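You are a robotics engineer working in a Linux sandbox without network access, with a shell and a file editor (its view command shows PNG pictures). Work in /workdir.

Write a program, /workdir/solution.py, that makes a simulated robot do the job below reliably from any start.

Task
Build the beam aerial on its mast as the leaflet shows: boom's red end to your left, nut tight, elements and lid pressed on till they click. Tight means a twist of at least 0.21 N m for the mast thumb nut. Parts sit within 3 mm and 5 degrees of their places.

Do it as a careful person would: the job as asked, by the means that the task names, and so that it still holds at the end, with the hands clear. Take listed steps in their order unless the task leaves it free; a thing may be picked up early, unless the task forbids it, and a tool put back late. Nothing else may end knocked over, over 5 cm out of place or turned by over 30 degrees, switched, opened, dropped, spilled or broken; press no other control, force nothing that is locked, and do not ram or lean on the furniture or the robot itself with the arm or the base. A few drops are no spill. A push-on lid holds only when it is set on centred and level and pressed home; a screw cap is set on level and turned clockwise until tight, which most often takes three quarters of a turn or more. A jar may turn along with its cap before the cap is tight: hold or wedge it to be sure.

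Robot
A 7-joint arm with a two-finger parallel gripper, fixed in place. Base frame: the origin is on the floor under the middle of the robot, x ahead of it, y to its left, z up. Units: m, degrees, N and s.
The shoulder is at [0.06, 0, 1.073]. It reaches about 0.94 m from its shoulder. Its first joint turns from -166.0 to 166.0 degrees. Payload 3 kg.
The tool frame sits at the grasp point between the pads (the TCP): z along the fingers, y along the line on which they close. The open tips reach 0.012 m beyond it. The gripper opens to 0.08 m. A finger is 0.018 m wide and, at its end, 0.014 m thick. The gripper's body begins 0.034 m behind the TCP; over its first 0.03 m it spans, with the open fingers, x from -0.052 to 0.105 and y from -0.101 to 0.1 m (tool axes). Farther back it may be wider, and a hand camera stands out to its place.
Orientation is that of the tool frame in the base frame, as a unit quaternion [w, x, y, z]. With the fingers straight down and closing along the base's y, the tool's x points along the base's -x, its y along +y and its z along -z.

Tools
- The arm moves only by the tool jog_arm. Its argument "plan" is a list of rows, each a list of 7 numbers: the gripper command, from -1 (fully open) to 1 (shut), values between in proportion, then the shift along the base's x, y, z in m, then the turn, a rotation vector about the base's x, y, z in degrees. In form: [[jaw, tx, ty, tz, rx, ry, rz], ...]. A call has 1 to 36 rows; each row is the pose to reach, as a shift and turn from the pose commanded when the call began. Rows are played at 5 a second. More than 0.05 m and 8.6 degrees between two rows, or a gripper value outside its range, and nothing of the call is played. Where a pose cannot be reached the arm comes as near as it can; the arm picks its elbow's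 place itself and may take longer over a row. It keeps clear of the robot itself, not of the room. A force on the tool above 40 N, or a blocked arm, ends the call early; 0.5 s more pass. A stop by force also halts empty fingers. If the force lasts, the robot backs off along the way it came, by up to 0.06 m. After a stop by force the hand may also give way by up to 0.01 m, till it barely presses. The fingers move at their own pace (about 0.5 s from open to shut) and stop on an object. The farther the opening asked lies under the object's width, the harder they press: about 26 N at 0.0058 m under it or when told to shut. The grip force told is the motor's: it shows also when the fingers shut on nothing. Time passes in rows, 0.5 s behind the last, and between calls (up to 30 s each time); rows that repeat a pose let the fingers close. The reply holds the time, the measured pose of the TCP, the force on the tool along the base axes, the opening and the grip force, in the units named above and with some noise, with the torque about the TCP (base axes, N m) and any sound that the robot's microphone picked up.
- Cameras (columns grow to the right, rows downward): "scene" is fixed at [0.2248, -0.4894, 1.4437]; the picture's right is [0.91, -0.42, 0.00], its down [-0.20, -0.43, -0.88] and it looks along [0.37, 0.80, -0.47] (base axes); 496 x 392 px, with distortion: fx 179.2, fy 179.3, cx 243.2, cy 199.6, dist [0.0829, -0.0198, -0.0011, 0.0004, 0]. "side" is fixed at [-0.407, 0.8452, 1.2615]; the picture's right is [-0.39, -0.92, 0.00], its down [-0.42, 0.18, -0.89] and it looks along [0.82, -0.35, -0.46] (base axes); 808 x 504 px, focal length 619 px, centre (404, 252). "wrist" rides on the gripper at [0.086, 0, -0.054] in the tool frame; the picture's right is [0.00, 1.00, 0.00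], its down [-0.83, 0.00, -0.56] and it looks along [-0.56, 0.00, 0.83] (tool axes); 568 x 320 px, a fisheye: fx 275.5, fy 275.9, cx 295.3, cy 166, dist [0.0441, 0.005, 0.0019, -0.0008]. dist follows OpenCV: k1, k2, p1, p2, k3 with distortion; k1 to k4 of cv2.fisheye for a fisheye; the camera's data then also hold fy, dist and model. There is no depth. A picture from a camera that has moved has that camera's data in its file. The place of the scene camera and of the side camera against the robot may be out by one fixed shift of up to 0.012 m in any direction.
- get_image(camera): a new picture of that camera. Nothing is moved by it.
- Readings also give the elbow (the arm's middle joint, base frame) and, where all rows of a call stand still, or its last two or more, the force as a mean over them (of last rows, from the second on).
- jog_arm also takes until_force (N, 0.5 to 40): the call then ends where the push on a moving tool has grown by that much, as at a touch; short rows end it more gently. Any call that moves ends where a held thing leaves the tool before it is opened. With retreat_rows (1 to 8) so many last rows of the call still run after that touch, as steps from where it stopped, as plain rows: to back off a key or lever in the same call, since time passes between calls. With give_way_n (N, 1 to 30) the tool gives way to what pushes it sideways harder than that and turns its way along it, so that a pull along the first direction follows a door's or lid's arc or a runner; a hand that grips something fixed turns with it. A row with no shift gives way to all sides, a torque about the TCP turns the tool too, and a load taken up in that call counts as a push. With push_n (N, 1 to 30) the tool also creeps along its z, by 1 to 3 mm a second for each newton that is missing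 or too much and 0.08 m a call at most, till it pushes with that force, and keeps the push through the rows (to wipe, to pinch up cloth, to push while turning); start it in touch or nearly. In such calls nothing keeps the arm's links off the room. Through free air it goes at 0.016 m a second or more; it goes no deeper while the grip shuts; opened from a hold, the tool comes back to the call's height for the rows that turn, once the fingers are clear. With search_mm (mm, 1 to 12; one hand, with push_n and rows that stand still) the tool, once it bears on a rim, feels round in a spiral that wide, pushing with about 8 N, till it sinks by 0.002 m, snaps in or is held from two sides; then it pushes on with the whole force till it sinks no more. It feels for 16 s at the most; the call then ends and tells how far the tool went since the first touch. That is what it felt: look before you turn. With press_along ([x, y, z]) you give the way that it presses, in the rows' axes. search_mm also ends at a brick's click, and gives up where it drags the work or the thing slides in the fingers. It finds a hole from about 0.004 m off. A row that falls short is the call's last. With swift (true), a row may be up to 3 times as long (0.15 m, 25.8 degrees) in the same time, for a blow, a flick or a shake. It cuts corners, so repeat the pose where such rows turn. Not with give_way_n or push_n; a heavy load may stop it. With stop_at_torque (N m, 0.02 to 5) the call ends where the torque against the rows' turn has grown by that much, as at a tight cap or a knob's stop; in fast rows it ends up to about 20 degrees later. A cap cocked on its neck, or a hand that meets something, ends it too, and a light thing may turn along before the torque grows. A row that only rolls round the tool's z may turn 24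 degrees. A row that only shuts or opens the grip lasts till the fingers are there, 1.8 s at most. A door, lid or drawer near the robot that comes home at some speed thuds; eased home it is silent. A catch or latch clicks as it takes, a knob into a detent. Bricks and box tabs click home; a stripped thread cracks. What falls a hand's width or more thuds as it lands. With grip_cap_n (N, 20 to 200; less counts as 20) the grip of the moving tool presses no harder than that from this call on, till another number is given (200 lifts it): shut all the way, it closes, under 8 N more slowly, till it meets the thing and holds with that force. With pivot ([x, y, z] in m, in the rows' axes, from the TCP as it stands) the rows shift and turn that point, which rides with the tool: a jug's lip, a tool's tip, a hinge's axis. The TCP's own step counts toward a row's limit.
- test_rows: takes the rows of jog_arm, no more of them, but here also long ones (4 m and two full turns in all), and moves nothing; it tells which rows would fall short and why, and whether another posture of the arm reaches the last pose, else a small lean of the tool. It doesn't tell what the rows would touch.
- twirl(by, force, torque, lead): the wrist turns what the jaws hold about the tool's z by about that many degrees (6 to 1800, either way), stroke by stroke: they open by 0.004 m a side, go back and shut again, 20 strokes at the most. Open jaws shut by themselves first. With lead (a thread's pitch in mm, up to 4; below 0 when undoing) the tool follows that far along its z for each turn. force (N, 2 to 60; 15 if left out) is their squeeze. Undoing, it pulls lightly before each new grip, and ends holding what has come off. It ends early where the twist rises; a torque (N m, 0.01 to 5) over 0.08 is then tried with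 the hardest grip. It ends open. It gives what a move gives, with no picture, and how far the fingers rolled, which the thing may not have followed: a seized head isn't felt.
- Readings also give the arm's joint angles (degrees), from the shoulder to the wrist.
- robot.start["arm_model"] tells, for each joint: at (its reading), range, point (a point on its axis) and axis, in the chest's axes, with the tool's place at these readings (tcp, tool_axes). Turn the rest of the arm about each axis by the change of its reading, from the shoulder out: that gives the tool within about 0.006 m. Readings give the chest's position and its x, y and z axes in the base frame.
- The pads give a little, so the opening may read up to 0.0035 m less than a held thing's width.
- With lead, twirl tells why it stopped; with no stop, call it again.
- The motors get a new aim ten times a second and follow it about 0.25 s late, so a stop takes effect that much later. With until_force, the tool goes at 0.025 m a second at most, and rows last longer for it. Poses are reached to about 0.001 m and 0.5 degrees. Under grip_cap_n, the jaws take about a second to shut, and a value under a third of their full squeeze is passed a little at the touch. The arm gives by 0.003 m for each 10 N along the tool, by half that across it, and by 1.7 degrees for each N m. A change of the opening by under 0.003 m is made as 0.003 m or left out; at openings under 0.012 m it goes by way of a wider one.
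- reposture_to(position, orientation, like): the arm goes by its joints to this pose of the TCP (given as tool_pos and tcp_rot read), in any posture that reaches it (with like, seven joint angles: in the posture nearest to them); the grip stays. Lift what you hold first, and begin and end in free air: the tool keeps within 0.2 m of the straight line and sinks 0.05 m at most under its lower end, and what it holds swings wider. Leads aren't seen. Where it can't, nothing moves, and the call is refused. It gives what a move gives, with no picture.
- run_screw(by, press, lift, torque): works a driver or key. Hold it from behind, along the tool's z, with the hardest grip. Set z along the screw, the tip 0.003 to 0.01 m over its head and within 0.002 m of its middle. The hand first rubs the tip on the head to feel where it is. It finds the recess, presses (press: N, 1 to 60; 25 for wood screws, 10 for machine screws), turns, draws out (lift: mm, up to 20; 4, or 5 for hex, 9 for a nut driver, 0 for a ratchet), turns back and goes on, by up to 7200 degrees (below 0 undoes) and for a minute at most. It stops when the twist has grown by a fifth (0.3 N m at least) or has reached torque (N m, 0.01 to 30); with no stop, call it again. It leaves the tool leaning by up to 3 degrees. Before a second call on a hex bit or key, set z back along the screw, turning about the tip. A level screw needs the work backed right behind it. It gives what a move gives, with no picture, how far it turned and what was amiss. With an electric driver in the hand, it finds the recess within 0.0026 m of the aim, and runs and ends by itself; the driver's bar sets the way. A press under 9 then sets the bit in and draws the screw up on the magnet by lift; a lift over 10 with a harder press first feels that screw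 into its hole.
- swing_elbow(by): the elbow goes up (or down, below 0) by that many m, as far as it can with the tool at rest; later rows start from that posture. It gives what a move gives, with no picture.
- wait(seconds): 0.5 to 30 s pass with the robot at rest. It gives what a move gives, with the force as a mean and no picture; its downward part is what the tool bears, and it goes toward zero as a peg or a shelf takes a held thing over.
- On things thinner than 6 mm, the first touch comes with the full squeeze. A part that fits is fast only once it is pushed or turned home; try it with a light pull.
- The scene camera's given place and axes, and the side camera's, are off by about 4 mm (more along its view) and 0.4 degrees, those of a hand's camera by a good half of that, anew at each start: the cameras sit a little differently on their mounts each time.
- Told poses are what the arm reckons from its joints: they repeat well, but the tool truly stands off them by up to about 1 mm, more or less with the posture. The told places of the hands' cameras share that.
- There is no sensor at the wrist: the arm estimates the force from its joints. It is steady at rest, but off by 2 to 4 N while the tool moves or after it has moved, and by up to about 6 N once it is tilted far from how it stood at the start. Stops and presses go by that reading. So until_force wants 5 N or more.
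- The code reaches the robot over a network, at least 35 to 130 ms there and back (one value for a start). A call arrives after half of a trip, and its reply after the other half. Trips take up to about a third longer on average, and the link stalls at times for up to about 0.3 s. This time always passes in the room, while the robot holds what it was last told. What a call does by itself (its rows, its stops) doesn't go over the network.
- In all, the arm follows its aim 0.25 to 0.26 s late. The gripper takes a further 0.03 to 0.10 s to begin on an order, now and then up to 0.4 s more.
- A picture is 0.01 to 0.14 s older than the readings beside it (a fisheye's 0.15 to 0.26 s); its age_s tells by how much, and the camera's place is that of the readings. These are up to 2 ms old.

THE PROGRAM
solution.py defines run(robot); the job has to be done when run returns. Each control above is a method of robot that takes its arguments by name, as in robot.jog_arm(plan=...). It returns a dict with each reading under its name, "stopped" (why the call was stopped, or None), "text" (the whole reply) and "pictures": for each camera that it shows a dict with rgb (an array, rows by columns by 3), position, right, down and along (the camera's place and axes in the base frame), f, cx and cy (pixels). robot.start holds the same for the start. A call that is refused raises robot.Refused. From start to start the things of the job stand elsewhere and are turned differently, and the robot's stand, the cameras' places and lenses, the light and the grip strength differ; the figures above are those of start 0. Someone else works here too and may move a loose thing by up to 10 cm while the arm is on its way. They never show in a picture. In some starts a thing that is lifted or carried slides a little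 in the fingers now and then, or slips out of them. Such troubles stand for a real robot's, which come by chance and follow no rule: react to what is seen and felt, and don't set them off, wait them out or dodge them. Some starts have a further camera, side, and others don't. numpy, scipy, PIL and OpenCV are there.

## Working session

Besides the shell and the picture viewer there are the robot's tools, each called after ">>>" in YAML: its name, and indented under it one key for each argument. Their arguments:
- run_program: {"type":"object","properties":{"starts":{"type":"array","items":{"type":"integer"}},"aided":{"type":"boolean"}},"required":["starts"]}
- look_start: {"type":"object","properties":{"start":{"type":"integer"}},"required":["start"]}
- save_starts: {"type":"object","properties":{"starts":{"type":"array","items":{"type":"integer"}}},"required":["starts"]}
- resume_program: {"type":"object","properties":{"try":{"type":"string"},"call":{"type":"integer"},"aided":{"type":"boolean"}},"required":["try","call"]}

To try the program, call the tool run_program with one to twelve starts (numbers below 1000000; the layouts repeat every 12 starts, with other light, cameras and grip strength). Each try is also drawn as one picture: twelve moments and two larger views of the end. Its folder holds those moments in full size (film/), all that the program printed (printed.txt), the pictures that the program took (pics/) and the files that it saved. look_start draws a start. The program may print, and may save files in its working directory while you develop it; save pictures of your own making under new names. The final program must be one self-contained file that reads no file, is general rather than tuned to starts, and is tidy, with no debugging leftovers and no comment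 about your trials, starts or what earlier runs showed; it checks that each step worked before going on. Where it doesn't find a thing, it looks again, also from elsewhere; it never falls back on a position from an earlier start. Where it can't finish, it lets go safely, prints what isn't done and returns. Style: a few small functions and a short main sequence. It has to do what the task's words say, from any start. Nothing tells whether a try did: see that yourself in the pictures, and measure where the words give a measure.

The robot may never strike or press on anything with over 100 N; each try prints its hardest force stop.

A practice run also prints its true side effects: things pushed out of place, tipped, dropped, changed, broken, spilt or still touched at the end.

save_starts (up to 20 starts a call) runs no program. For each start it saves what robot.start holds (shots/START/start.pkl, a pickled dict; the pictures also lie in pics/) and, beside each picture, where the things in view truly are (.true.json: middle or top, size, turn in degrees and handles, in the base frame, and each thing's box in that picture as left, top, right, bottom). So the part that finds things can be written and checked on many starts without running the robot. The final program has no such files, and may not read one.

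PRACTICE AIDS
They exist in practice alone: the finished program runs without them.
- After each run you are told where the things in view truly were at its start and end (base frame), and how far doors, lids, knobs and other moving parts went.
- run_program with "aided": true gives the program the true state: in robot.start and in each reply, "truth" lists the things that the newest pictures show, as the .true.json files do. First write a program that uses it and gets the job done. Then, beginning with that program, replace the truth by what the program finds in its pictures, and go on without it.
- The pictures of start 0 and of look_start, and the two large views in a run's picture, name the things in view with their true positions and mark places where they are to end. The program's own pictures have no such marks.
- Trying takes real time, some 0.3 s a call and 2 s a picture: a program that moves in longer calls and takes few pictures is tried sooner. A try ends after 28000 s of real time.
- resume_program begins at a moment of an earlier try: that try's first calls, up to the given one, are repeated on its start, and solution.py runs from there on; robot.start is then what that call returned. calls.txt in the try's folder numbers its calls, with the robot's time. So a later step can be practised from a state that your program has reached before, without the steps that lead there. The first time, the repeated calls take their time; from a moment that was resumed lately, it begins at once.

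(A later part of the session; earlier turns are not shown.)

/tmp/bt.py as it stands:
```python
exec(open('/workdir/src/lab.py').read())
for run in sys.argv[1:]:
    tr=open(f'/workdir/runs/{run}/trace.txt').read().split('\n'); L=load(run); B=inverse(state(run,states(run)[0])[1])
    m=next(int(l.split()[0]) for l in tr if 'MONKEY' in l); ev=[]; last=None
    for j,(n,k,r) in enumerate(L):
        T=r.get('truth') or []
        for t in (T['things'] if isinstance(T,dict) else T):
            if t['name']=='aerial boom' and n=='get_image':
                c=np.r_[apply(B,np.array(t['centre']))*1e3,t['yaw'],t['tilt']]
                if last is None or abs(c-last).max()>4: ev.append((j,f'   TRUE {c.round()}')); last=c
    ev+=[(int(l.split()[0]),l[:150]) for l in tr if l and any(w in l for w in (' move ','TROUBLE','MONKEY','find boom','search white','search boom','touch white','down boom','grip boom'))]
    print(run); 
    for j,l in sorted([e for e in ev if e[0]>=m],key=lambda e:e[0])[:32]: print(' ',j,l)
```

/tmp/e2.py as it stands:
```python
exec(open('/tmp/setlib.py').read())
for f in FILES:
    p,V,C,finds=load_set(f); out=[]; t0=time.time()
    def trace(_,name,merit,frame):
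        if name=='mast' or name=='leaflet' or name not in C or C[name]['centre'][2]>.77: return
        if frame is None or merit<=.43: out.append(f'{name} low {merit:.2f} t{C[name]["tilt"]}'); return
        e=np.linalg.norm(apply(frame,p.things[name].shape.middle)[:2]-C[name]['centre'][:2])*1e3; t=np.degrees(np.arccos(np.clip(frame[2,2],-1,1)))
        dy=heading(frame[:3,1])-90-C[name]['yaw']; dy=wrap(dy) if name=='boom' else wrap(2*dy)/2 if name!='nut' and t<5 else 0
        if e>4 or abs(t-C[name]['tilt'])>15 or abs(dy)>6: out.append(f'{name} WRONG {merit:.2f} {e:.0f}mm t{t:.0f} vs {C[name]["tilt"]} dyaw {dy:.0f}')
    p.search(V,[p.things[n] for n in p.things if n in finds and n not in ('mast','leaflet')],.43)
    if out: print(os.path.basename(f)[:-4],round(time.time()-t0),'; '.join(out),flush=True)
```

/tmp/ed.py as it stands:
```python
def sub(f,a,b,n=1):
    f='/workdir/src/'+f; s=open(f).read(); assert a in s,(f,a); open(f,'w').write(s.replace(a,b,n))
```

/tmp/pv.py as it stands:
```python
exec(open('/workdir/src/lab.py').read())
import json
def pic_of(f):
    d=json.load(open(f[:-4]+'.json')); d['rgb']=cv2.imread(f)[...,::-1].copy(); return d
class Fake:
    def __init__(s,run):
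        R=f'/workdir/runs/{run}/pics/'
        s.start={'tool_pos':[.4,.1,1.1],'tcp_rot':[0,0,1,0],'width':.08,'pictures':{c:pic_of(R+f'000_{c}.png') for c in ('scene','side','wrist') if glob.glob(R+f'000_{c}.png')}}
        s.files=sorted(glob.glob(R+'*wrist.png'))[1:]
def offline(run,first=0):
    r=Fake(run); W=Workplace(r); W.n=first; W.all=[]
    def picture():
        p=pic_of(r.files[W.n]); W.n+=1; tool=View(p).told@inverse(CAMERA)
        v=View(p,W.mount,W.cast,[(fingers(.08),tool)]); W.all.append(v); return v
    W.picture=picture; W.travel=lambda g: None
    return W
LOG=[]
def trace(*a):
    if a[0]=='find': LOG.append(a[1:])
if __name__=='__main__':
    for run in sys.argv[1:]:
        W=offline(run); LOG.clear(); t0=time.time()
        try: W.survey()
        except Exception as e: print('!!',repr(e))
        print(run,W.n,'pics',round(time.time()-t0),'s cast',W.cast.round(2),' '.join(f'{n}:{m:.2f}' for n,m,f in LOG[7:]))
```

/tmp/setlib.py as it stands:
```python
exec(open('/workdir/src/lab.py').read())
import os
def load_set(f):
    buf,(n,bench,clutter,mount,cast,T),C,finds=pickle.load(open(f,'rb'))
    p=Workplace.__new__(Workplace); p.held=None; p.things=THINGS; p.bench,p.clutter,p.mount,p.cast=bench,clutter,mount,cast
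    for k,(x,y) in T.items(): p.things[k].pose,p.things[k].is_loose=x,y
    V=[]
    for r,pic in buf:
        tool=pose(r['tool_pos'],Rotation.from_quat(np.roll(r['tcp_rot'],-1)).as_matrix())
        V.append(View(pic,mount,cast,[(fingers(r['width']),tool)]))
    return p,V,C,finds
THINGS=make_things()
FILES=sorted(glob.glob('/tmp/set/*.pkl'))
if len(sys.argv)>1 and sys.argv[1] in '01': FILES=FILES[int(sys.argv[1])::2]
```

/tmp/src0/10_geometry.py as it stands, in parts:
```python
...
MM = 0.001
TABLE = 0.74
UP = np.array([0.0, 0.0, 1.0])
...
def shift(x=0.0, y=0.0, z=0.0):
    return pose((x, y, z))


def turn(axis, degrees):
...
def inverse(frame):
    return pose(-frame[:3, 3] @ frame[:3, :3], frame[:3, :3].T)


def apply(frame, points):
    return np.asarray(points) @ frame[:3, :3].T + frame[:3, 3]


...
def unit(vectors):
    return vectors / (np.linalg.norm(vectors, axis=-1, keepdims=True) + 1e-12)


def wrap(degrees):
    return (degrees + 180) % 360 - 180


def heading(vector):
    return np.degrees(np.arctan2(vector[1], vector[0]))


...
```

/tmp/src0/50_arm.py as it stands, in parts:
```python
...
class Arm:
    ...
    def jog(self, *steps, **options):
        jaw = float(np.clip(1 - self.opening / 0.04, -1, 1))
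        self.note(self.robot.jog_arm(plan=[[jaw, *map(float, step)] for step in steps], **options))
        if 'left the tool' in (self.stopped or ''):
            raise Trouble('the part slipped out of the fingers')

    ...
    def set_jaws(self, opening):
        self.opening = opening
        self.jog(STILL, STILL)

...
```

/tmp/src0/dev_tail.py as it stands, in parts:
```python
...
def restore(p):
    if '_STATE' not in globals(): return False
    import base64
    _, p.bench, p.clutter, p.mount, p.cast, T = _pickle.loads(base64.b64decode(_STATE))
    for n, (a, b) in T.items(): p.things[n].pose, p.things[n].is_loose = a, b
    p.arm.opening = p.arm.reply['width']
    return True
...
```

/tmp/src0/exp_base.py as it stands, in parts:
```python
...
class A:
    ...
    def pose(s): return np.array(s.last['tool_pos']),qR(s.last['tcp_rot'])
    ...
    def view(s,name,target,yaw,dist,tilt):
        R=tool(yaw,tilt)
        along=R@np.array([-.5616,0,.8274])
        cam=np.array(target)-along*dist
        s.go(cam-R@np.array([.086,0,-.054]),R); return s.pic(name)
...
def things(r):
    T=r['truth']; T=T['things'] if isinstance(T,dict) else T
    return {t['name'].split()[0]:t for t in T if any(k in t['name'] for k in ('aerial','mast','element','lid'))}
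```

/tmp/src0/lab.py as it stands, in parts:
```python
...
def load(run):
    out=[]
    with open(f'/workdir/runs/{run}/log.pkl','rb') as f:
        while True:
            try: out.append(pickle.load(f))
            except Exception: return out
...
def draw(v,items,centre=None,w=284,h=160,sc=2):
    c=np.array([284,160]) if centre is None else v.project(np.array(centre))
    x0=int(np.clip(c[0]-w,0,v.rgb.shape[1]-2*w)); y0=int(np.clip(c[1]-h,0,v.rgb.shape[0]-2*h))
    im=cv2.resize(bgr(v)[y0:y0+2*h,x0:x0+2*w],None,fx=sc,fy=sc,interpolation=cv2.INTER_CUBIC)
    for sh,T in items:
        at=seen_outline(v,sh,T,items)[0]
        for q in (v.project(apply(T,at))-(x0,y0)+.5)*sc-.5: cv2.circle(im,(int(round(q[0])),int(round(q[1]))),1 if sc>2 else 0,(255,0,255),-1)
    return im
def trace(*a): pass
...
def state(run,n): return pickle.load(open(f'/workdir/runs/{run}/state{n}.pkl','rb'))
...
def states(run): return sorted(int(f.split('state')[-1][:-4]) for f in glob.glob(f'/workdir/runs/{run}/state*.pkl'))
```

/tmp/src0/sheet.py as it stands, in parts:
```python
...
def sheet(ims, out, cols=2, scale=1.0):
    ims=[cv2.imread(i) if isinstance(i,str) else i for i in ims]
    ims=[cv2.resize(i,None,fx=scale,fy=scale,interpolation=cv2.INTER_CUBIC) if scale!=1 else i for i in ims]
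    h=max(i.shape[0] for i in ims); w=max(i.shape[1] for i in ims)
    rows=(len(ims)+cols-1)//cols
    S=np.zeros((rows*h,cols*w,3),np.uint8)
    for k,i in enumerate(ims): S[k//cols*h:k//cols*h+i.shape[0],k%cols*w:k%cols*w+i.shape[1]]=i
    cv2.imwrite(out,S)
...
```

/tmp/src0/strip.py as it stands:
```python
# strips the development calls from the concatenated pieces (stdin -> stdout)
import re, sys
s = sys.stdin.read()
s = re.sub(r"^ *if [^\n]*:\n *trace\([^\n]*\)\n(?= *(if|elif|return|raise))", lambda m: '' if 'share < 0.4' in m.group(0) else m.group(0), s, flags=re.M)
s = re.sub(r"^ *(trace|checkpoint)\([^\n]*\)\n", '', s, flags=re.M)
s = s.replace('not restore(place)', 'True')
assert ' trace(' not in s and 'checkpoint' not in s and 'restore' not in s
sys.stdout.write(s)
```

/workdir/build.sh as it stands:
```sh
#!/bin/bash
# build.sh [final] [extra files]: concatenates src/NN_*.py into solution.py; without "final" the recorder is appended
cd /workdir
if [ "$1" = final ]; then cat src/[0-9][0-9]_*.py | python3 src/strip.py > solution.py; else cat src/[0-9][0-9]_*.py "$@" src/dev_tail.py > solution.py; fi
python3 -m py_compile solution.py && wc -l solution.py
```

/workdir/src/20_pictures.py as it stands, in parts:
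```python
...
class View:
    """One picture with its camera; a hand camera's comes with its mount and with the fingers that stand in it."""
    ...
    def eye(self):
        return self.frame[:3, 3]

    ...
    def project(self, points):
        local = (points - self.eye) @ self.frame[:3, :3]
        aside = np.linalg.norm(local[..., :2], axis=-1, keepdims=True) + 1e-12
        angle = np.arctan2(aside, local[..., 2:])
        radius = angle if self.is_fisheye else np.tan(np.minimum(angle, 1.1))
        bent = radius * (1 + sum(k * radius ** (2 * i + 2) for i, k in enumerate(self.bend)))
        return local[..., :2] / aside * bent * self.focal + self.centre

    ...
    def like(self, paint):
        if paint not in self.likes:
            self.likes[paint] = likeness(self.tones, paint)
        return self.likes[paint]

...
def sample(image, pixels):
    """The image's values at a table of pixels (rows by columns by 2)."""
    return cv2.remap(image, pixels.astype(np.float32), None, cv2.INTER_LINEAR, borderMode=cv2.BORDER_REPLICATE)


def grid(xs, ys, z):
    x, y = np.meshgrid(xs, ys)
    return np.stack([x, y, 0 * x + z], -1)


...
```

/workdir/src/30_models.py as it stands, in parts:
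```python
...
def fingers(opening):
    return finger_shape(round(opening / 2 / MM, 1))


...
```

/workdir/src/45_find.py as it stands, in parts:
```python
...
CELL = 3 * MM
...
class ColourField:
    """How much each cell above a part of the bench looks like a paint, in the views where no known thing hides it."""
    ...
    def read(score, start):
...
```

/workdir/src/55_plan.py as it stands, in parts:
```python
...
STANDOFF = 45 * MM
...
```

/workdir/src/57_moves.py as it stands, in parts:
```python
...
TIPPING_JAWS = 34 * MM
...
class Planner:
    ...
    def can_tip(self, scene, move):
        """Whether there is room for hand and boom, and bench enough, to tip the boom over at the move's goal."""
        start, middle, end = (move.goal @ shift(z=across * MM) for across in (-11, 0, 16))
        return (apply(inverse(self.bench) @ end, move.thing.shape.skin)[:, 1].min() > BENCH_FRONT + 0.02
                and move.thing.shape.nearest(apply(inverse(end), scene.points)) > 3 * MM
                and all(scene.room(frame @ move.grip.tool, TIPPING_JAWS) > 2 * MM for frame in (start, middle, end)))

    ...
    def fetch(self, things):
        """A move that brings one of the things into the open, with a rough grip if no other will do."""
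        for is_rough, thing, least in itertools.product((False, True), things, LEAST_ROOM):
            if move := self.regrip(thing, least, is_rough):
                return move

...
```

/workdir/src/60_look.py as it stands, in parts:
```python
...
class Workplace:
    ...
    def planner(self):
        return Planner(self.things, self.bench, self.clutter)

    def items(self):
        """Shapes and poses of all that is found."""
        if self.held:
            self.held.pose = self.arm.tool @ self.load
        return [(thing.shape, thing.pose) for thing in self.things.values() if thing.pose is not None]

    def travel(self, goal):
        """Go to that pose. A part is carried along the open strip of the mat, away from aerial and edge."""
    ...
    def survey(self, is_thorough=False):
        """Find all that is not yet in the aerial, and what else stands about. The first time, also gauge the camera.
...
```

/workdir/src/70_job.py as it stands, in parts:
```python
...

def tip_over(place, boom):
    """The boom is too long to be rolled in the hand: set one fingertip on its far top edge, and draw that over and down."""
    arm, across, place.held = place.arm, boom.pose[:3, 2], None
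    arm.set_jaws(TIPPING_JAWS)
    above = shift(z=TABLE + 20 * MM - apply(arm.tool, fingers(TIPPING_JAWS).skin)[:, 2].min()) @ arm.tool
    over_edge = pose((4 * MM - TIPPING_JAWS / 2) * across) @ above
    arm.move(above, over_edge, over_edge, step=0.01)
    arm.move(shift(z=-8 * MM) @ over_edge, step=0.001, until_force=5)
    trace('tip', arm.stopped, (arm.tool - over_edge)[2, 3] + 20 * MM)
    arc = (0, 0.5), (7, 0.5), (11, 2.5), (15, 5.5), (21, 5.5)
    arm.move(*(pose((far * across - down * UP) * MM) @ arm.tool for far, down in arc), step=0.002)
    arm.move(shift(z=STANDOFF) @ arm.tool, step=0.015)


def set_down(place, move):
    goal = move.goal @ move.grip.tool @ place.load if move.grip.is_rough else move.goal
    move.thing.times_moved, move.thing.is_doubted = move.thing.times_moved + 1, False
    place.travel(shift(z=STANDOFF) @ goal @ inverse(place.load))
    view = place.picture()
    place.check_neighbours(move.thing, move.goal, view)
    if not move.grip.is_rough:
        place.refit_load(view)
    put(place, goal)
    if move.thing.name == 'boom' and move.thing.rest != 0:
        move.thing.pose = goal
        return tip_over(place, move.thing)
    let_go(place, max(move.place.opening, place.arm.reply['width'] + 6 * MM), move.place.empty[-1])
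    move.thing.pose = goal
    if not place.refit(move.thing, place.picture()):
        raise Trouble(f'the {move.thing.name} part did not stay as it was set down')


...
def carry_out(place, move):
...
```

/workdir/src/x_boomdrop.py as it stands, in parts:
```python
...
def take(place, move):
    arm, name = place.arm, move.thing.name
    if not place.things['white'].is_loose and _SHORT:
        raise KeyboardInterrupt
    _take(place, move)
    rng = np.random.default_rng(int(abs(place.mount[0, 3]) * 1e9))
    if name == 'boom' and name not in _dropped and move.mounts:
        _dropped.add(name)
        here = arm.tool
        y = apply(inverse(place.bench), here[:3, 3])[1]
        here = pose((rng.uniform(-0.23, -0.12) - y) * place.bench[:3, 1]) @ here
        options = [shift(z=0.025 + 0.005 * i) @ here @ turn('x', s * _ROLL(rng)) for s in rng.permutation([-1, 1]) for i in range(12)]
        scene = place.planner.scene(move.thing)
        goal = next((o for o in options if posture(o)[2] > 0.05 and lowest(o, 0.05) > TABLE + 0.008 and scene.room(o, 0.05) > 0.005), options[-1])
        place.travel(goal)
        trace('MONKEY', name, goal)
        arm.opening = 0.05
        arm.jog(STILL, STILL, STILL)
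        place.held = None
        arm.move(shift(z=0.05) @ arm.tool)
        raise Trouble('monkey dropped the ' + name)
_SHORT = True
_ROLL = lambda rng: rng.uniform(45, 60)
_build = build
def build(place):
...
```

```bash
cd /workdir; export OMP_NUM_THREADS=1; sed -i "s/m=next(int(l.split()\[0\]) for l in tr if 'MONKEY' in l)/m=next((int(l.split()[0]) for l in tr if 'MONKEY' in l),0)/; s/'search boom','touch white','down boom','grip boom'/'undo',' tip '/; s/'search white',//; s/\[:32\]/[:int(__import__('os').environ.get('N',40))]/" /tmp/bt.py; N=90 python3 /tmp/bt.py 039_start24 | cut -c1-125; grep undo runs/039_start24/trace.txt | head -2
```

```text
039_start24
  0 0 0 move nut MOUNT 0 lean 0 0 w27 a80.0 open 41 41 cost 0.0 0.1
  3    TRUE [ -0.  -2.  67. -46. 180.]
  31 31 503 move white MOUNT 0 lean 20 20 w20 a156.0 open 26 34 cost 1.2 2.4
  75 75 596 TROUBLE the white part did not go onto its seat
  114 114 740 undo -940.00 None 42.2mm 0.0mm [428.  682.8 833.7][132.7 121.1   1.4] t: 740.5
  115 115 814 undo -900.00 None 41.1mm 0.0mm [428.1 682.3 836.7][-132.7 -120.5   -0.4] t: 813.6
  116 116 859 undo -540.00 it has come off its thread and is still held 26.2mm 24.70 [428.2 682.6 842.4][-132.7 -121.1    0.5
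  127 127 879 move boom rest 1 lean 0 0 w15 a252.0 open 29 29 cost 0.0 0.0
  139    TRUE [ -47. -247.   53.  -44.  180.]
  144 144 907 tip stopped in row 7: the force on the tool changed by as much as was asked; the commanded pose now lies on the
  149    TRUE [ -47. -247.    7.  -44.  180.]
  170 170 948 find boom 0.82 [224.1 538.9 740. ][ -0.   -0.  -44.2]
  170 170 948 move boom MOUNT 0 lean 0 0 w15 a216.0 open 29 29 cost 0.0 0.0
  182    TRUE [ -0.  -2. 113. -45. 180.]
  185    TRUE [  1.  -1.  98. -45. 180.]
  190 190 1010 move nut MOUNT 0 lean 0 0 w27 a80.0 open 41 41 cost 0.0 0.1
  193    TRUE [ -0.  -2.  67. -45. 180.]
  219 219 1221 move white MOUNT 0 lean 20 20 w20 a156.0 open 30 34 cost 1.1 2.4
  263 263 1305 TROUBLE the white part did not go onto its seat
  350 350 1581 undo -940.00 None 41.1mm 0.0mm [427.9 682.5 832.8][133.6 120.3   0.9] t: 1580.7
  351 351 1653 undo -900.00 None 41.1mm 0.10 [428.2 682.3 835.4][-133.3 -120.    -0.2] t: 1653.3
  352 352 1684 undo -360.00 it has come off its thread and is still held 26.2mm 23.90 [428.8 683.  841.4][-133.3 -120.3   -0.
  363 363 1704 move boom rest 1 lean 0 0 w15 a252.0 open 29 29 cost 0.0 0.0
  375    TRUE [ -36. -248.   54.  -44.  180.]
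  380 380 1732 tip stopped in row 8: the force on the tool changed by as much as was asked; the commanded pose now lies on th
  385    TRUE [ -35. -248.    7.  -44.  180.]
  406 406 1774 find boom 0.81 [232.3 530.4 740. ][ -0.   -0.  -44.1]
  406 406 1774 move boom MOUNT 0 lean 0 0 w15 a216.0 open 29 29 cost 0.0 0.0
  418    TRUE [ -0.  -2. 112. -45. 180.]
  421    TRUE [  1.  -2.  97. -45. 180.]
  426 426 1835 move nut MOUNT 0 lean 0 0 w27 a80.0 open 41 41 cost 0.0 0.1
  429    TRUE [  1.  -2.  67. -45. 180.]
  458 458 2065 move white MOUNT 0 lean -20 -20 w20 a156.0 open 30 34 cost 1.7 2.3
  501 501 2153 TROUBLE the white part did not go onto its seat
  539 539 2301 undo -970.00 None 41.1mm 0.10 [428.2 682.5 832. ][131.8 122.1   0.4] t: 2301.2
  540 540 2375 undo -900.00 None 41.1mm 0.10 [428.  682.1 834.4][-130.7 -123.4   -1.3] t: 2374.6
  541 541 2405 undo -360.00 it has come off its thread and is still held 26.2mm 24.50 [428.4 682.2 840.8][-130.6 -123.2   -0.
  552 552 2425 move boom rest 1 lean 0 0 w15 a252.0 open 29 29 cost 0.9 0.0
  564    TRUE [-109. -249.   53.  -44.  180.]
  569 569 2455 tip stopped in row 9: the force on the tool changed by as much as was asked; the commanded pose now lies on th
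  574    TRUE [-109. -248.    7.  -44.  180.]
  595 595 2496 find boom 0.82 [179.  581.6 740. ][ -0.   -0.  -44.1]
  595 595 2496 move boom MOUNT 0 lean 0 0 w15 a216.0 open 29 29 cost 0.0 0.0
  607    TRUE [  1.  -1. 112. -45. 180.]
  610    TRUE [  1.  -3.  97. -45. 180.]
  615 615 2564 move nut MOUNT 0 lean 0 0 w27 a80.0 open 41 41 cost 0.0 0.1
  618    TRUE [  1.  -3.  67. -45. 180.]
  646 646 2774 move white MOUNT 0 lean -20 -20 w20 a156.0 open 30 34 cost 1.9 2.2
  689 689 2865 TROUBLE the white part did not go onto its seat
  727 727 3018 undo -970.00 None 42.2mm 0.10 [428.2 682.4 833.6][132.4 121.8   0.2] t: 3017.8
  728 728 3091 undo -900.00 None 41.8mm 0.10 [428.2 682.7 835.9][-132.  -121.4    0.4] t: 3091.0
  729 729 3122 undo -360.00 it has come off its thread and is still held 26.9mm 24.20 [428.6 682.8 842.6][-132.3 -121.4    0.
  739 739 3137 move boom rest 1 lean -5 -5 w15 a234.0 open 29 29 cost 0.5 0.0
  751    TRUE [ -33. -248.   53.  -44.  180.]
  756 756 3164 tip stopped in row 8: the force on the tool changed by as much as was asked; the commanded pose now lies on th
  761    TRUE [ -34. -260.    8.  -45.   90.]
  782 782 3206 find boom 0.78 [230.1 526.5 747.7][ 84.9 -35.2 -35.2]
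  782 782 3206 move boom rest 1 lean 0 0 w15 a252.0 open 29 29 cost 0.0 0.0
  794    TRUE [ -33. -248.   53.  -44.   90.]
  799 799 3261 tip stopped in row 8: the force on the tool changed by as much as was asked; the commanded pose now lies on th
  804    TRUE [ -35. -248.    8.  -44.   90.]
  825 825 3303 find boom 0.78 [237.6 535.  747.7][ 85.2 -34.4 -34.4]
  825 825 3303 move boom rest 1 lean -5 -5 w15 a234.0 open 29 29 cost 0.0 0.0
  837    TRUE [ -34. -249.   53.  -44.   90.]
  842 842 3357 tip stopped in row 5: the force on the tool changed by as much as was asked; the commanded pose now lies on th
  847    TRUE [ -34. -248.    8.  -44.   90.]
  868 868 3398 find boom 0.78 [238.5 535.2 747.7][ 85.2 -34.1 -34.1]
  868 868 3398 move boom rest 1 lean 5 5 w15 a234.0 open 29 29 cost 0.1 0.1
  881    TRUE [ -32. -248.   53.  -44.   90.]
  886 886 3457 tip stopped in row 7: the force on the tool changed by as much as was asked; the commanded pose now lies on th
  891    TRUE [ -32. -248.    8.  -44.   90.]
  912 912 3498 find boom 0.78 [238.8 532.6 747.7][ 85.2 -34.4 -34.4]
  912 912 3498 move boom rest 1 lean 0 0 w15 a252.0 open 29 29 cost 0.0 0.0
  924    TRUE [ -38. -248.   52.  -44.   90.]
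  929 929 3553 tip stopped in row 6: the force on the tool changed by as much as was asked; the commanded pose now lies on th
  934    TRUE [ -38. -258.    7.  -43.    0.]
  955 955 3595 find boom 0.83 [223.4 524.6 740. ][ -0.   -0.  -42.6]
  955 955 3595 move boom MOUNT 0 lean 5 5 w15 a209.0 open 29 29 cost 0.0 0.2
  968    TRUE [  1.  -3. 113. -45.   0.]
  971    TRUE [ -0.  -2.  97. -45.   1.]
  976 976 3655 move nut MOUNT 0 lean 0 0 w27 a80.0 open 41 41 cost 0.0 0.1
  980    TRUE [ -0.  -2.  67. -45.   0.]
  1008 1008 3880 move white MOUNT 0 lean 20 20 w20 a156.0 open 30 34 cost 1.7 2.3
  1029 1029 3918 move black MOUNT 0 lean -15 -15 w32 a171.0 open 46 38 cost 0.0 1.4
114 740 undo -940.00 None 42.2mm 0.0mm [428.  682.8 833.7][132.7 121.1   1.4] t: 740.5
115 814 undo -900.00 None 41.1mm 0.0mm [428.1 682.3 836.7][-132.7 -120.5   -0.4] t: 813.6
```

```bash
cd /workdir; export OMP_NUM_THREADS=1; cat > /tmp/tp.py <<'E'
exec(open('/workdir/src/lab.py').read())
def T_of(r): return pose(r['tool_pos'],Rotation.from_quat(np.roll(r['tcp_rot'],-1)).as_matrix())
def boom(r):
    T=r.get('truth') or []
    return next((t for t in (T['things'] if isinstance(T,dict) else T) if t['name']=='aerial boom'),None)
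for run in sys.argv[1:]:
    L=load(run)
    for l in open(f'/workdir/runs/{run}/trace.txt'):
        if ' tip ' not in l: continue
        n=int(l.split()[0]); put=T_of(L[n-3][2]); a=T_of(L[n][2]); e=T_of(L[n+1][2])
        ac=unit((e-a)[:3,3]*(1,1,0)); tips=lambda T:(apply(T,fingers(.034).skin)[:,2].min()-TABLE)*1e3
        t0=next(boom(L[j][2]) for j in range(n,0,-1) if L[j][0]=='get_image' and boom(L[j][2])); t1=next(boom(L[j][2]) for j in range(n,len(L)) if L[j][0]=='get_image' and boom(L[j][2]))
        w=L[n][2]['width']*1e3
        print(run,n,'w %.1f'%w,'overlap %.1f'%(7.5-((a-put)[:3,3]@ac*1e3+w/2)),'tips %.1f'%tips(a),'end %.1f'%tips(e),'roll %.1f'%np.degrees(a[2,1]*np.sign(a[:3,1]@ac)),'F',np.array(L[n-1][2]['wrist_force'])[2],np.array(L[n][2]['wrist_force'])[2],np.array(L[n+1][2]['wrist_force'])[2],t0['tilt'],t1['tilt'])
E
python3 /tmp/tp.py 038_start25 039_start24; python3 - <<'E'
exec(open('/workdir/src/lab.py').read())
L=load('039_start24'); print(L[144][2]['text'][:700])
E
```

```text
038_start25 18 w 33.8 overlap 3.9 tips 15.4 end 9.8 roll 0.1 F -2.6 -0.6 -0.8 90 0
038_start25 39 w 33.8 overlap 3.6 tips 15.1 end 9.5 roll 0.1 F -1.2 -0.1 0.1 0 90
038_start25 60 w 33.8 overlap 4.3 tips 15.0 end 9.5 roll -0.3 F -0.9 1.0 -0.6 90 180
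038_start25 81 w 33.8 overlap 3.8 tips 15.2 end 9.6 roll -0.1 F -1.0 -0.4 -1.5 180 90
039_start24 144 w 33.7 overlap 3.4 tips 15.4 end 9.8 roll 0.1 F -0.1 1.6 0.0 180 180
039_start24 380 w 33.7 overlap 3.4 tips 15.3 end 10.2 roll -0.4 F -0.3 0.4 0.5 180 180
039_start24 569 w 33.7 overlap 3.6 tips 15.3 end 10.1 roll 0.0 F -1.6 -0.6 -0.5 180 180
039_start24 756 w 33.7 overlap 3.9 tips 15.4 end 9.6 roll -0.1 F -1.3 0.9 0.7 180 90
039_start24 799 w 33.7 overlap 3.2 tips 15.2 end 9.5 roll 0.3 F -0.4 -0.6 -0.2 90 90
039_start24 842 w 33.7 overlap 3.6 tips 15.4 end 10.2 roll -0.4 F -0.4 0.2 -0.6 90 90
039_start24 886 w 33.7 overlap 4.4 tips 15.3 end 10.0 roll 0.3 F -1.7 0.5 -1.1 90 90
039_start24 929 w 33.7 overlap 3.1 tips 15.7 end 9.9 roll -0.1 F -1.4 -0.6 -0.2 90 0
t: 906.9
tool_pos: [0.2544, 0.526, 0.7675]
tcp_rot: [0.0, 0.926, -0.378, -0.003]
wrist_force: [1.8, -0.9, 1.6]
wrist_torque: [0.19, 0.16, -0.05]
width: 0.0337
finger_force: 0.1
joint angles: [49.8, 35.1, 17.9, 122.1, -23.2, 25.9, -50.0]
elbow: [0.2002, 0.2039, 1.286]
joints allow a turn about the tool's z of: [220.0, -180.0]
chest position: [-0.0002, -0.0001, 1.0731]
chest axes: [[1.0, 0.0, 0.0], [0.0, 1.0, 0.0], [0.0, 0.0, 1.0]]
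stopped in row 7: the force on the tool changed by as much as was asked; the commanded pose now lies on the row's line, as far along as the tool got
```

```bash
cd /workdir; export OMP_NUM_THREADS=1; python3 - <<'E'
f='/workdir/src/70_job.py'; s=open(f).read()
a=s.index('def tip_over'); b=s.index('def set_down')
s=s[:a]+'''def tip_over(place, boom):
    """The boom is too long to be rolled in the hand: press one fingertip on its far top edge, and draw that over and down."""
    arm, place.held = place.arm, None
    arm.set_jaws(TIPPING_JAWS)
    on_table = shift(z=TABLE - apply(arm.tool, fingers(TIPPING_JAWS).skin)[:, 2].min()) @ arm.tool
    path = (0, 20), (-14, 20), (-14, 12.7), (-14, 12.7), (-10, 13), (-6, 12.2), (-2, 10), (1, 7.5), (8, 7.5)
    arm.move(*(pose((across * boom.pose[:3, 2] + height * UP) * MM) @ on_table for across, height in path), step=0.002)
    trace('tip', arm.stopped)
    arm.move(shift(z=STANDOFF) @ arm.tool, step=0.015)


'''+s[b:]
open(f,'w').write(s)
E
cat > src/x_tip.py <<'E'


def _true(place):
    T = place.arm.robot.get_image(camera='scene')['truth']
    return next(t for t in (T['things'] if isinstance(T, dict) else T) if t['name'] == 'aerial boom')
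def build(place):
    restore(place); place.is_fresh = True
    boom = place.things['boom']
    if boom.rest == 0: boom.pose = boom.pose @ shift(0, 7.4 * MM, 7.4 * MM) @ turn('x', 90)
    for i in range(8):
        move = place.planner.fetch([boom])
        trace('move', move)
        carry_out(place, move)
        t = _true(place)
        d = np.array(t['centre']) - apply(move.goal, boom.shape.middle)
        print(t['tilt'], round(d @ move.goal[:3, 2] * 1e3), round(wrap(2 * (t['yaw'] - heading(move.goal[:3, 0]))) / 2), end=' | ')
        F = boom.pose.copy(); F[:2, 3] += np.array(t['centre'][:2]) - apply(F, boom.shape.middle)[:2]
        boom.pose = F
E
./resume.sh 037_start24 120 src/x_tip.py
```

```text
1573 solution.py
```

>>> resume_program:
  try: "037_start24"
  call: 120
  aided: true

```text
start 24: the program ran to its end; ended at 480 s after 154 calls; force stops 0; side effects: none; picture: runs/040_start24/film.png
truly, at the start (base frame, m): aerial boom middle [0.25, 0.528, 0.747], turned -45.0 degrees; mast thumb nut middle [0.513, 0.441, 0.747], turned -72.0 degrees; white reflector element middle [0.395, 0.514, 0.753], turned -51.0 degrees; black dipole element middle [0.266, 0.643, 0.757], turned -42.0 degrees; red director element middle [0.441, 0.353, 0.75], turned 104.0 degrees; orange director element middle [0.15, 0.743, 0.75], turned -179.0 degrees; yellow director element middle [0.341, 0.544, 0.753], turned -58.0 degrees; green director element middle [0.305, 0.778, 0.753], turned -53.0 degrees; blue director element middle [0.422, 0.63, 0.753], turned -39.0 degrees; purple director element middle [0.328, 0.619, 0.753], turned -61.0 degrees; dipole lid middle [0.231, 0.841, 0.746], turned -154.0 degrees
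truly, at the end (base frame, m): aerial boom middle [0.167, 0.581, 0.747], turned -46.0 degrees; mast thumb nut middle [0.513, 0.441, 0.747], turned -72.0 degrees; white reflector element middle [0.391, 0.516, 0.753], turned -43.0 degrees; black dipole element middle [0.267, 0.644, 0.757], turned -42.0 degrees; red director element middle [0.441, 0.353, 0.75], turned 104.0 degrees; orange director element middle [0.153, 0.752, 0.75], turned -136.0 degrees; yellow director element middle [0.354, 0.542, 0.753], turned -59.0 degrees; green director element middle [0.461, 0.486, 0.753], turned 136.0 degrees; blue director element middle [0.455, 0.412, 0.753], turned 123.0 degrees; purple director element middle [0.328, 0.619, 0.753], turned -61.0 degrees; dipole lid middle [0.224, 0.715, 0.746], turned 106.0 degrees; blue test lead middle [0.048, 0.812, 0.743]; blue test plug middle [0.152, 0.879, 0.746], turned -45.0 degrees; blue test plug middle [0.115, 0.915, 0.746], turned -45.0 degrees; black test lead middle [-0.026, 0.886, 0.743]; black test plug middle [0.077, 0.953, 0.746], turned -45.0 degrees
90 9 -1 | 0 9 -2 | 90 7 -2 | 180 9 2 | 90 8 -1 | 0 11 2 | 90 9 2 | 180 9 -2 | Not mounted: boom, nut, white, black, red, orange, yellow, green, blue, purple, lid
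```

```bash
cd /workdir; export OMP_NUM_THREADS=1 OPENBLAS_NUM_THREADS=1; python3 - <<'E'
import sys; sys.path.insert(0,'/tmp')
from ed import sub
sub('57_moves.py','for across in (-11, 0, 16))','for across in (-14, 0, 14))')
E
cat > /tmp/oe3.py <<'E'
import sys
MODE=sys.argv[1]
sys.argv=sys.argv[:1]
exec(open('/tmp/pv.py').read().split("if __name__")[0])
_i=View.__init__
def init(s,picture,mount=np.eye(4),cast=0.0,blockers=()):
    if blockers:
        rgb=picture['rgb'].astype(np.float32); blue=rgb[...,2:]
        clipped=np.clip((rgb-246)/6,0,1)
        mat=blue*np.exp([0.25,0.21,0]).astype(np.float32)
        rgb=rgb+clipped*np.maximum(mat-rgb,0)
        if MODE=='b': rgb[...,2]+=clipped[...,2]*(rgb[...,1]-rgb[...,2])
        picture={**picture,'rgb':rgb}
    _i(s,picture,mount,cast,blockers)
View.__init__=init
W=offline('030_start13265'); t0=time.time()
W.survey()
print(MODE,W.n,'pics',round(time.time()-t0),'s cast',W.cast.round(2),'\n',' '.join(f'{n}:{m:.2f}'+('\n' if n=='lid' else '') for n,m,f in LOG))
for n,m,f in LOG[7:]:
    if n in('leaflet','lid','orange','blue','boom') and f is not None: print(n,round(m,2),((inverse(W.bench)@f)[:2,3]*1e3).round(),round(heading((inverse(W.bench)@f)[:3,1])),f[2,2].round(1),end=' | ')
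it=W.items()
for v in W.all: v.rgb=v.rgb*.75
sheet([draw(v,it,sc=1) for v in W.all[:8]],f'/tmp/oe_{MODE}.png',3)
E
python3 /tmp/oe3.py a > /tmp/a.txt & python3 /tmp/oe3.py b > /tmp/b.txt; wait; cat /tmp/a.txt; echo; cat /tmp/b.txt; echo; python3 - <<'E'
exec(open('/workdir/src/lab.py').read())
_,B,_,_,_,T=state('023_start41',states('023_start41')[0])
for n in ('leaflet','lid','orange','blue','boom'): f=T[n][0]; print(n,((inverse(B)@f)[:2,3]*1e3).round(),round(heading((inverse(B)@f)[:3,1])),f[2,2].round(1),end=' | ')
print(13265%12)
E
```

```text
a 24 pics 116 s cast [0.   0.   0.67] 
 black:0.35 red:0.50 orange:0.33 yellow:0.45 green:0.43 blue:0.14 purple:0.44 mast:0.61 leaflet:0.35 boom:0.00 white:0.16 black:0.48 red:0.65 orange:0.35 yellow:0.64 green:0.58 blue:0.14 purple:0.48 nut:0.82 lid:0.21
 leaflet:0.00 boom:0.00 white:0.24 black:0.51 red:0.67 orange:0.36 yellow:0.65 green:0.59 blue:0.42 purple:0.63 nut:0.78 lid:0.29
 leaflet:0.00 boom:0.00 white:0.26 black:0.48 red:0.67 orange:0.40 yellow:0.61 green:0.54 blue:0.39 purple:0.59 nut:0.81 lid:0.26

leaflet 0.35 [ 412. -303.] -89 1.0 | orange 0.35 [-272.  -80.] 55 -0.0 | blue 0.14 [-318.  -82.] 91 1.0 | lid 0.21 [396. -52.] 127 0.0 | orange 0.36 [-272.  -80.] 56 -0.0 | blue 0.42 [ 137. -171.] -103 1.0 | lid 0.29 [ 385. -155.] 97 -0.0 | orange 0.4 [-271.  -80.] 55 -0.0 | blue 0.39 [ 137. -171.] -103 1.0 | lid 0.26 [ 385. -155.] 102 -0.0 | 
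b 24 pics 181 s cast [0.   0.   0.67] 
 black:0.35 red:0.50 orange:0.33 yellow:0.45 green:0.43 blue:0.00 purple:0.30 mast:0.61 leaflet:0.10 boom:0.47 white:0.36 black:0.48 red:0.65 orange:0.36 yellow:0.64 green:0.58 blue:0.15 purple:0.34 nut:0.81 lid:0.26
 leaflet:0.12 boom:0.49 white:0.32 black:0.51 red:0.66 orange:0.36 yellow:0.65 green:0.59 blue:0.14 purple:0.41 nut:0.77 lid:0.30
 leaflet:0.36 boom:0.46 white:0.35 black:0.48 red:0.67 orange:0.40 yellow:0.61 green:0.54 blue:0.00 purple:0.40 nut:0.80 lid:0.27

leaflet 0.1 [-95. 243.] -91 1.0 | boom 0.47 [  -7. -261.] 93 1.0 | orange 0.36 [-272.  -80.] 55 -0.0 | blue 0.15 [-373.  -95.] 86 -1.0 | lid 0.26 [401. -50.] 122 0.0 | leaflet 0.12 [-259.  223.] -92 1.0 | boom 0.49 [  -6. -261.] 93 1.0 | orange 0.36 [-272.  -80.] 56 -0.0 | blue 0.14 [ 121. -169.] 85 0.0 | lid 0.3 [ 385. -155.] -92 0.0 | leaflet 0.36 [-88.  86.] 90 1.0 | boom 0.46 [  -6. -261.] 93 1.0 | orange 0.4 [-271.  -80.] 55 0.0 | lid 0.27 [ 385. -155.] 97 -0.0 | 
leaflet [-88.  87.] 90 1.0 | lid [-120.   -8.] 116 1.0 | orange [-270.  -79.] 52 0.0 | blue [ 137. -170.] -103 1.0 | boom [  -6. -261.] 93 1.0 | 5
```

```bash
cd /workdir; export OMP_NUM_THREADS=1 OPENBLAS_NUM_THREADS=1; cat > /tmp/oe4.py <<'E'
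import sys
K=float(sys.argv[1]); LOW=float(sys.argv[2])
sys.argv=sys.argv[:1]
exec(open('/tmp/pv.py').read().split("if __name__")[0])
_i=View.__init__
def init(s,*a,**k):
    _i(s,*a,**k); s.clear=np.float32((s.rgb.max(2)<=250)|(s.rgb.min(2)<LOW)); s.rgb=s.rgb+K*np.clip((s.rgb-200)/55,0,1)**2
View.__init__=init
BRIGHTEST=250+K*(50/55)**2
def layer(self, paint, level):
    if level not in self.pixels:
        points = apply(self.frame, grid(self.xs, self.ys, level * CELL))
        self.pixels[level] = [view.project(points).astype(np.float32) for view in self.views]
    if (paint, level) not in self.layers:
        weights = [sample(mask*(1 if paint in('metal','white','paper') else v.clear), pixels) for v,mask, pixels in zip(self.views,self.open, self.pixels[level])]
        likes = [sample(view.like(paint), pixels) for view, pixels in zip(self.views, self.pixels[level])]
        mean = sum(w * like for w, like in zip(weights, likes)) / (sum(weights) + 0.2)
        self.layers[paint, level] = np.pad(mean, self.pad)
    return self.layers[paint, level]
ColourField.layer=layer
W=offline('030_start13265'); t0=time.time()
W.survey()
print(K,LOW,W.n,'pics',round(time.time()-t0),'s cast',W.cast.round(2),'\n',' '.join(f'{n}:{m:.2f}'+('\n' if n=='lid' else '') for n,m,f in LOG))
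for n,m,f in LOG[7:]:
    if n in('leaflet','lid','orange','blue','boom') and f is not None: print(n,round(m,2),((inverse(W.bench)@f)[:2,3]*1e3).round(),round(heading((inverse(W.bench)@f)[:3,1])),f[2,2].round(1),end=' | ')
E
python3 /tmp/oe4.py 80 200 > /tmp/a.txt & python3 /tmp/oe4.py 80 150 > /tmp/b.txt; wait; cat /tmp/a.txt; echo; cat /tmp/b.txt
```

```text
80.0 200.0 24 pics 260 s cast [0.   0.   0.62] 
 black:0.16 red:0.50 orange:0.37 yellow:0.48 green:0.48 blue:0.15 purple:0.49 mast:0.51 leaflet:0.23 boom:0.41 white:0.47 black:0.15 red:0.65 orange:0.41 yellow:0.66 green:0.60 blue:0.15 purple:0.54 nut:0.81 lid:0.67
 leaflet:0.32 boom:0.46 white:0.41 black:0.51 red:0.67 orange:0.42 yellow:0.66 green:0.59 blue:0.39 purple:0.63 nut:0.77 lid:0.38
 leaflet:0.31 boom:0.43 white:0.44 black:0.48 red:0.66 orange:0.13 yellow:0.63 green:0.55 blue:0.37 purple:0.61 nut:0.80 lid:0.37

leaflet 0.23 [  -8. -311.] 91 1.0 | boom 0.41 [  -6. -261.] 93 1.0 | orange 0.41 [-271.  -80.] 56 0.0 | blue 0.15 [-318.  -82.] 90 1.0 | lid 0.67 [-120.   -8.] 116 1.0 | leaflet 0.32 [-101. -313.] 91 1.0 | boom 0.46 [  -6. -261.] 93 1.0 | orange 0.42 [-272.  -80.] 56 0.0 | blue 0.39 [ 137. -171.] -103 1.0 | lid 0.38 [ 383. -156.] -175 -0.0 | leaflet 0.31 [-260. -138.] 1 1.0 | boom 0.43 [  -6. -261.] 93 1.0 | orange 0.13 [-323.   58.] -161 1.0 | blue 0.37 [ 137. -171.] -103 1.0 | lid 0.37 [ 383. -156.] 103 -0.0 | 
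80.0 150.0 24 pics 263 s cast [0.   0.   0.62] 
 black:0.37 red:0.50 orange:0.38 yellow:0.48 green:0.51 blue:0.15 purple:0.54 mast:0.50 leaflet:0.27 boom:0.41 white:0.47 black:0.48 red:0.65 orange:0.42 yellow:0.65 green:0.66 blue:0.23 purple:0.59 nut:0.81 lid:0.68
 leaflet:0.32 boom:0.45 white:0.40 black:0.52 red:0.67 orange:0.43 yellow:0.65 green:0.63 blue:0.43 purple:0.64 nut:0.76 lid:0.33
 leaflet:0.31 boom:0.43 white:0.44 black:0.48 red:0.66 orange:0.13 yellow:0.62 green:0.61 blue:0.41 purple:0.64 nut:0.79 lid:0.36

leaflet 0.27 [ -87. -313.] 91 1.0 | boom 0.41 [  -7. -261.] 93 1.0 | orange 0.42 [-272.  -80.] 56 0.0 | blue 0.23 [ 135. -170.] 84 1.0 | lid 0.68 [-120.   -8.] 116 1.0 | leaflet 0.32 [-101. -313.] 91 1.0 | boom 0.45 [  -6. -261.] 93 1.0 | orange 0.43 [-272.  -80.] 56 0.0 | blue 0.43 [ 137. -171.] -103 1.0 | lid 0.33 [-398.  216.] 32 -0.0 | leaflet 0.31 [-260. -138.] 1 1.0 | boom 0.43 [  -6. -261.] 93 1.0 | orange 0.13 [-323.   59.] -161 1.0 | blue 0.41 [ 137. -171.] -103 1.0 | lid 0.36 [ 384. -155.] 105 -0.0 | 
```

```bash
cd /workdir; export OMP_NUM_THREADS=1 OPENBLAS_NUM_THREADS=1; python3 - <<'E'
f='/workdir/src/x_boomdrop.py'; s=open(f).read()
a=s.index("        here = pose((rng"); b=s.index("        place.held = None")
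s=s[:a]+'''        here = shift(z=0.01) @ pose((rng.uniform(-0.22, -0.14) - y) * place.bench[:3, 1]) @ here @ turn('z', rng.uniform(-10, 10))
        place.travel(here)
        trace('MONKEY', name, here)
        arm.opening = 0.05
        arm.jog(*[(*(0.02 * i * place.bench[:3, 1]), 0, 0, 0) for i in (1, 2, 3)])
'''+s[b:]
s=s.replace("_ROLL = lambda rng: rng.uniform(45, 60)\n","")
open(f,'w').write(s)
E
./build.sh src/x_boomdrop.py; ls /tmp/set | wc -l; (nohup nice python3 /tmp/e2.py > /tmp/e2_new.txt 2>&1 &) ; ls /tmp/e2*
```

```text
1582 solution.py
105
/tmp/e2.new
/tmp/e2.old
/tmp/e2.py
```

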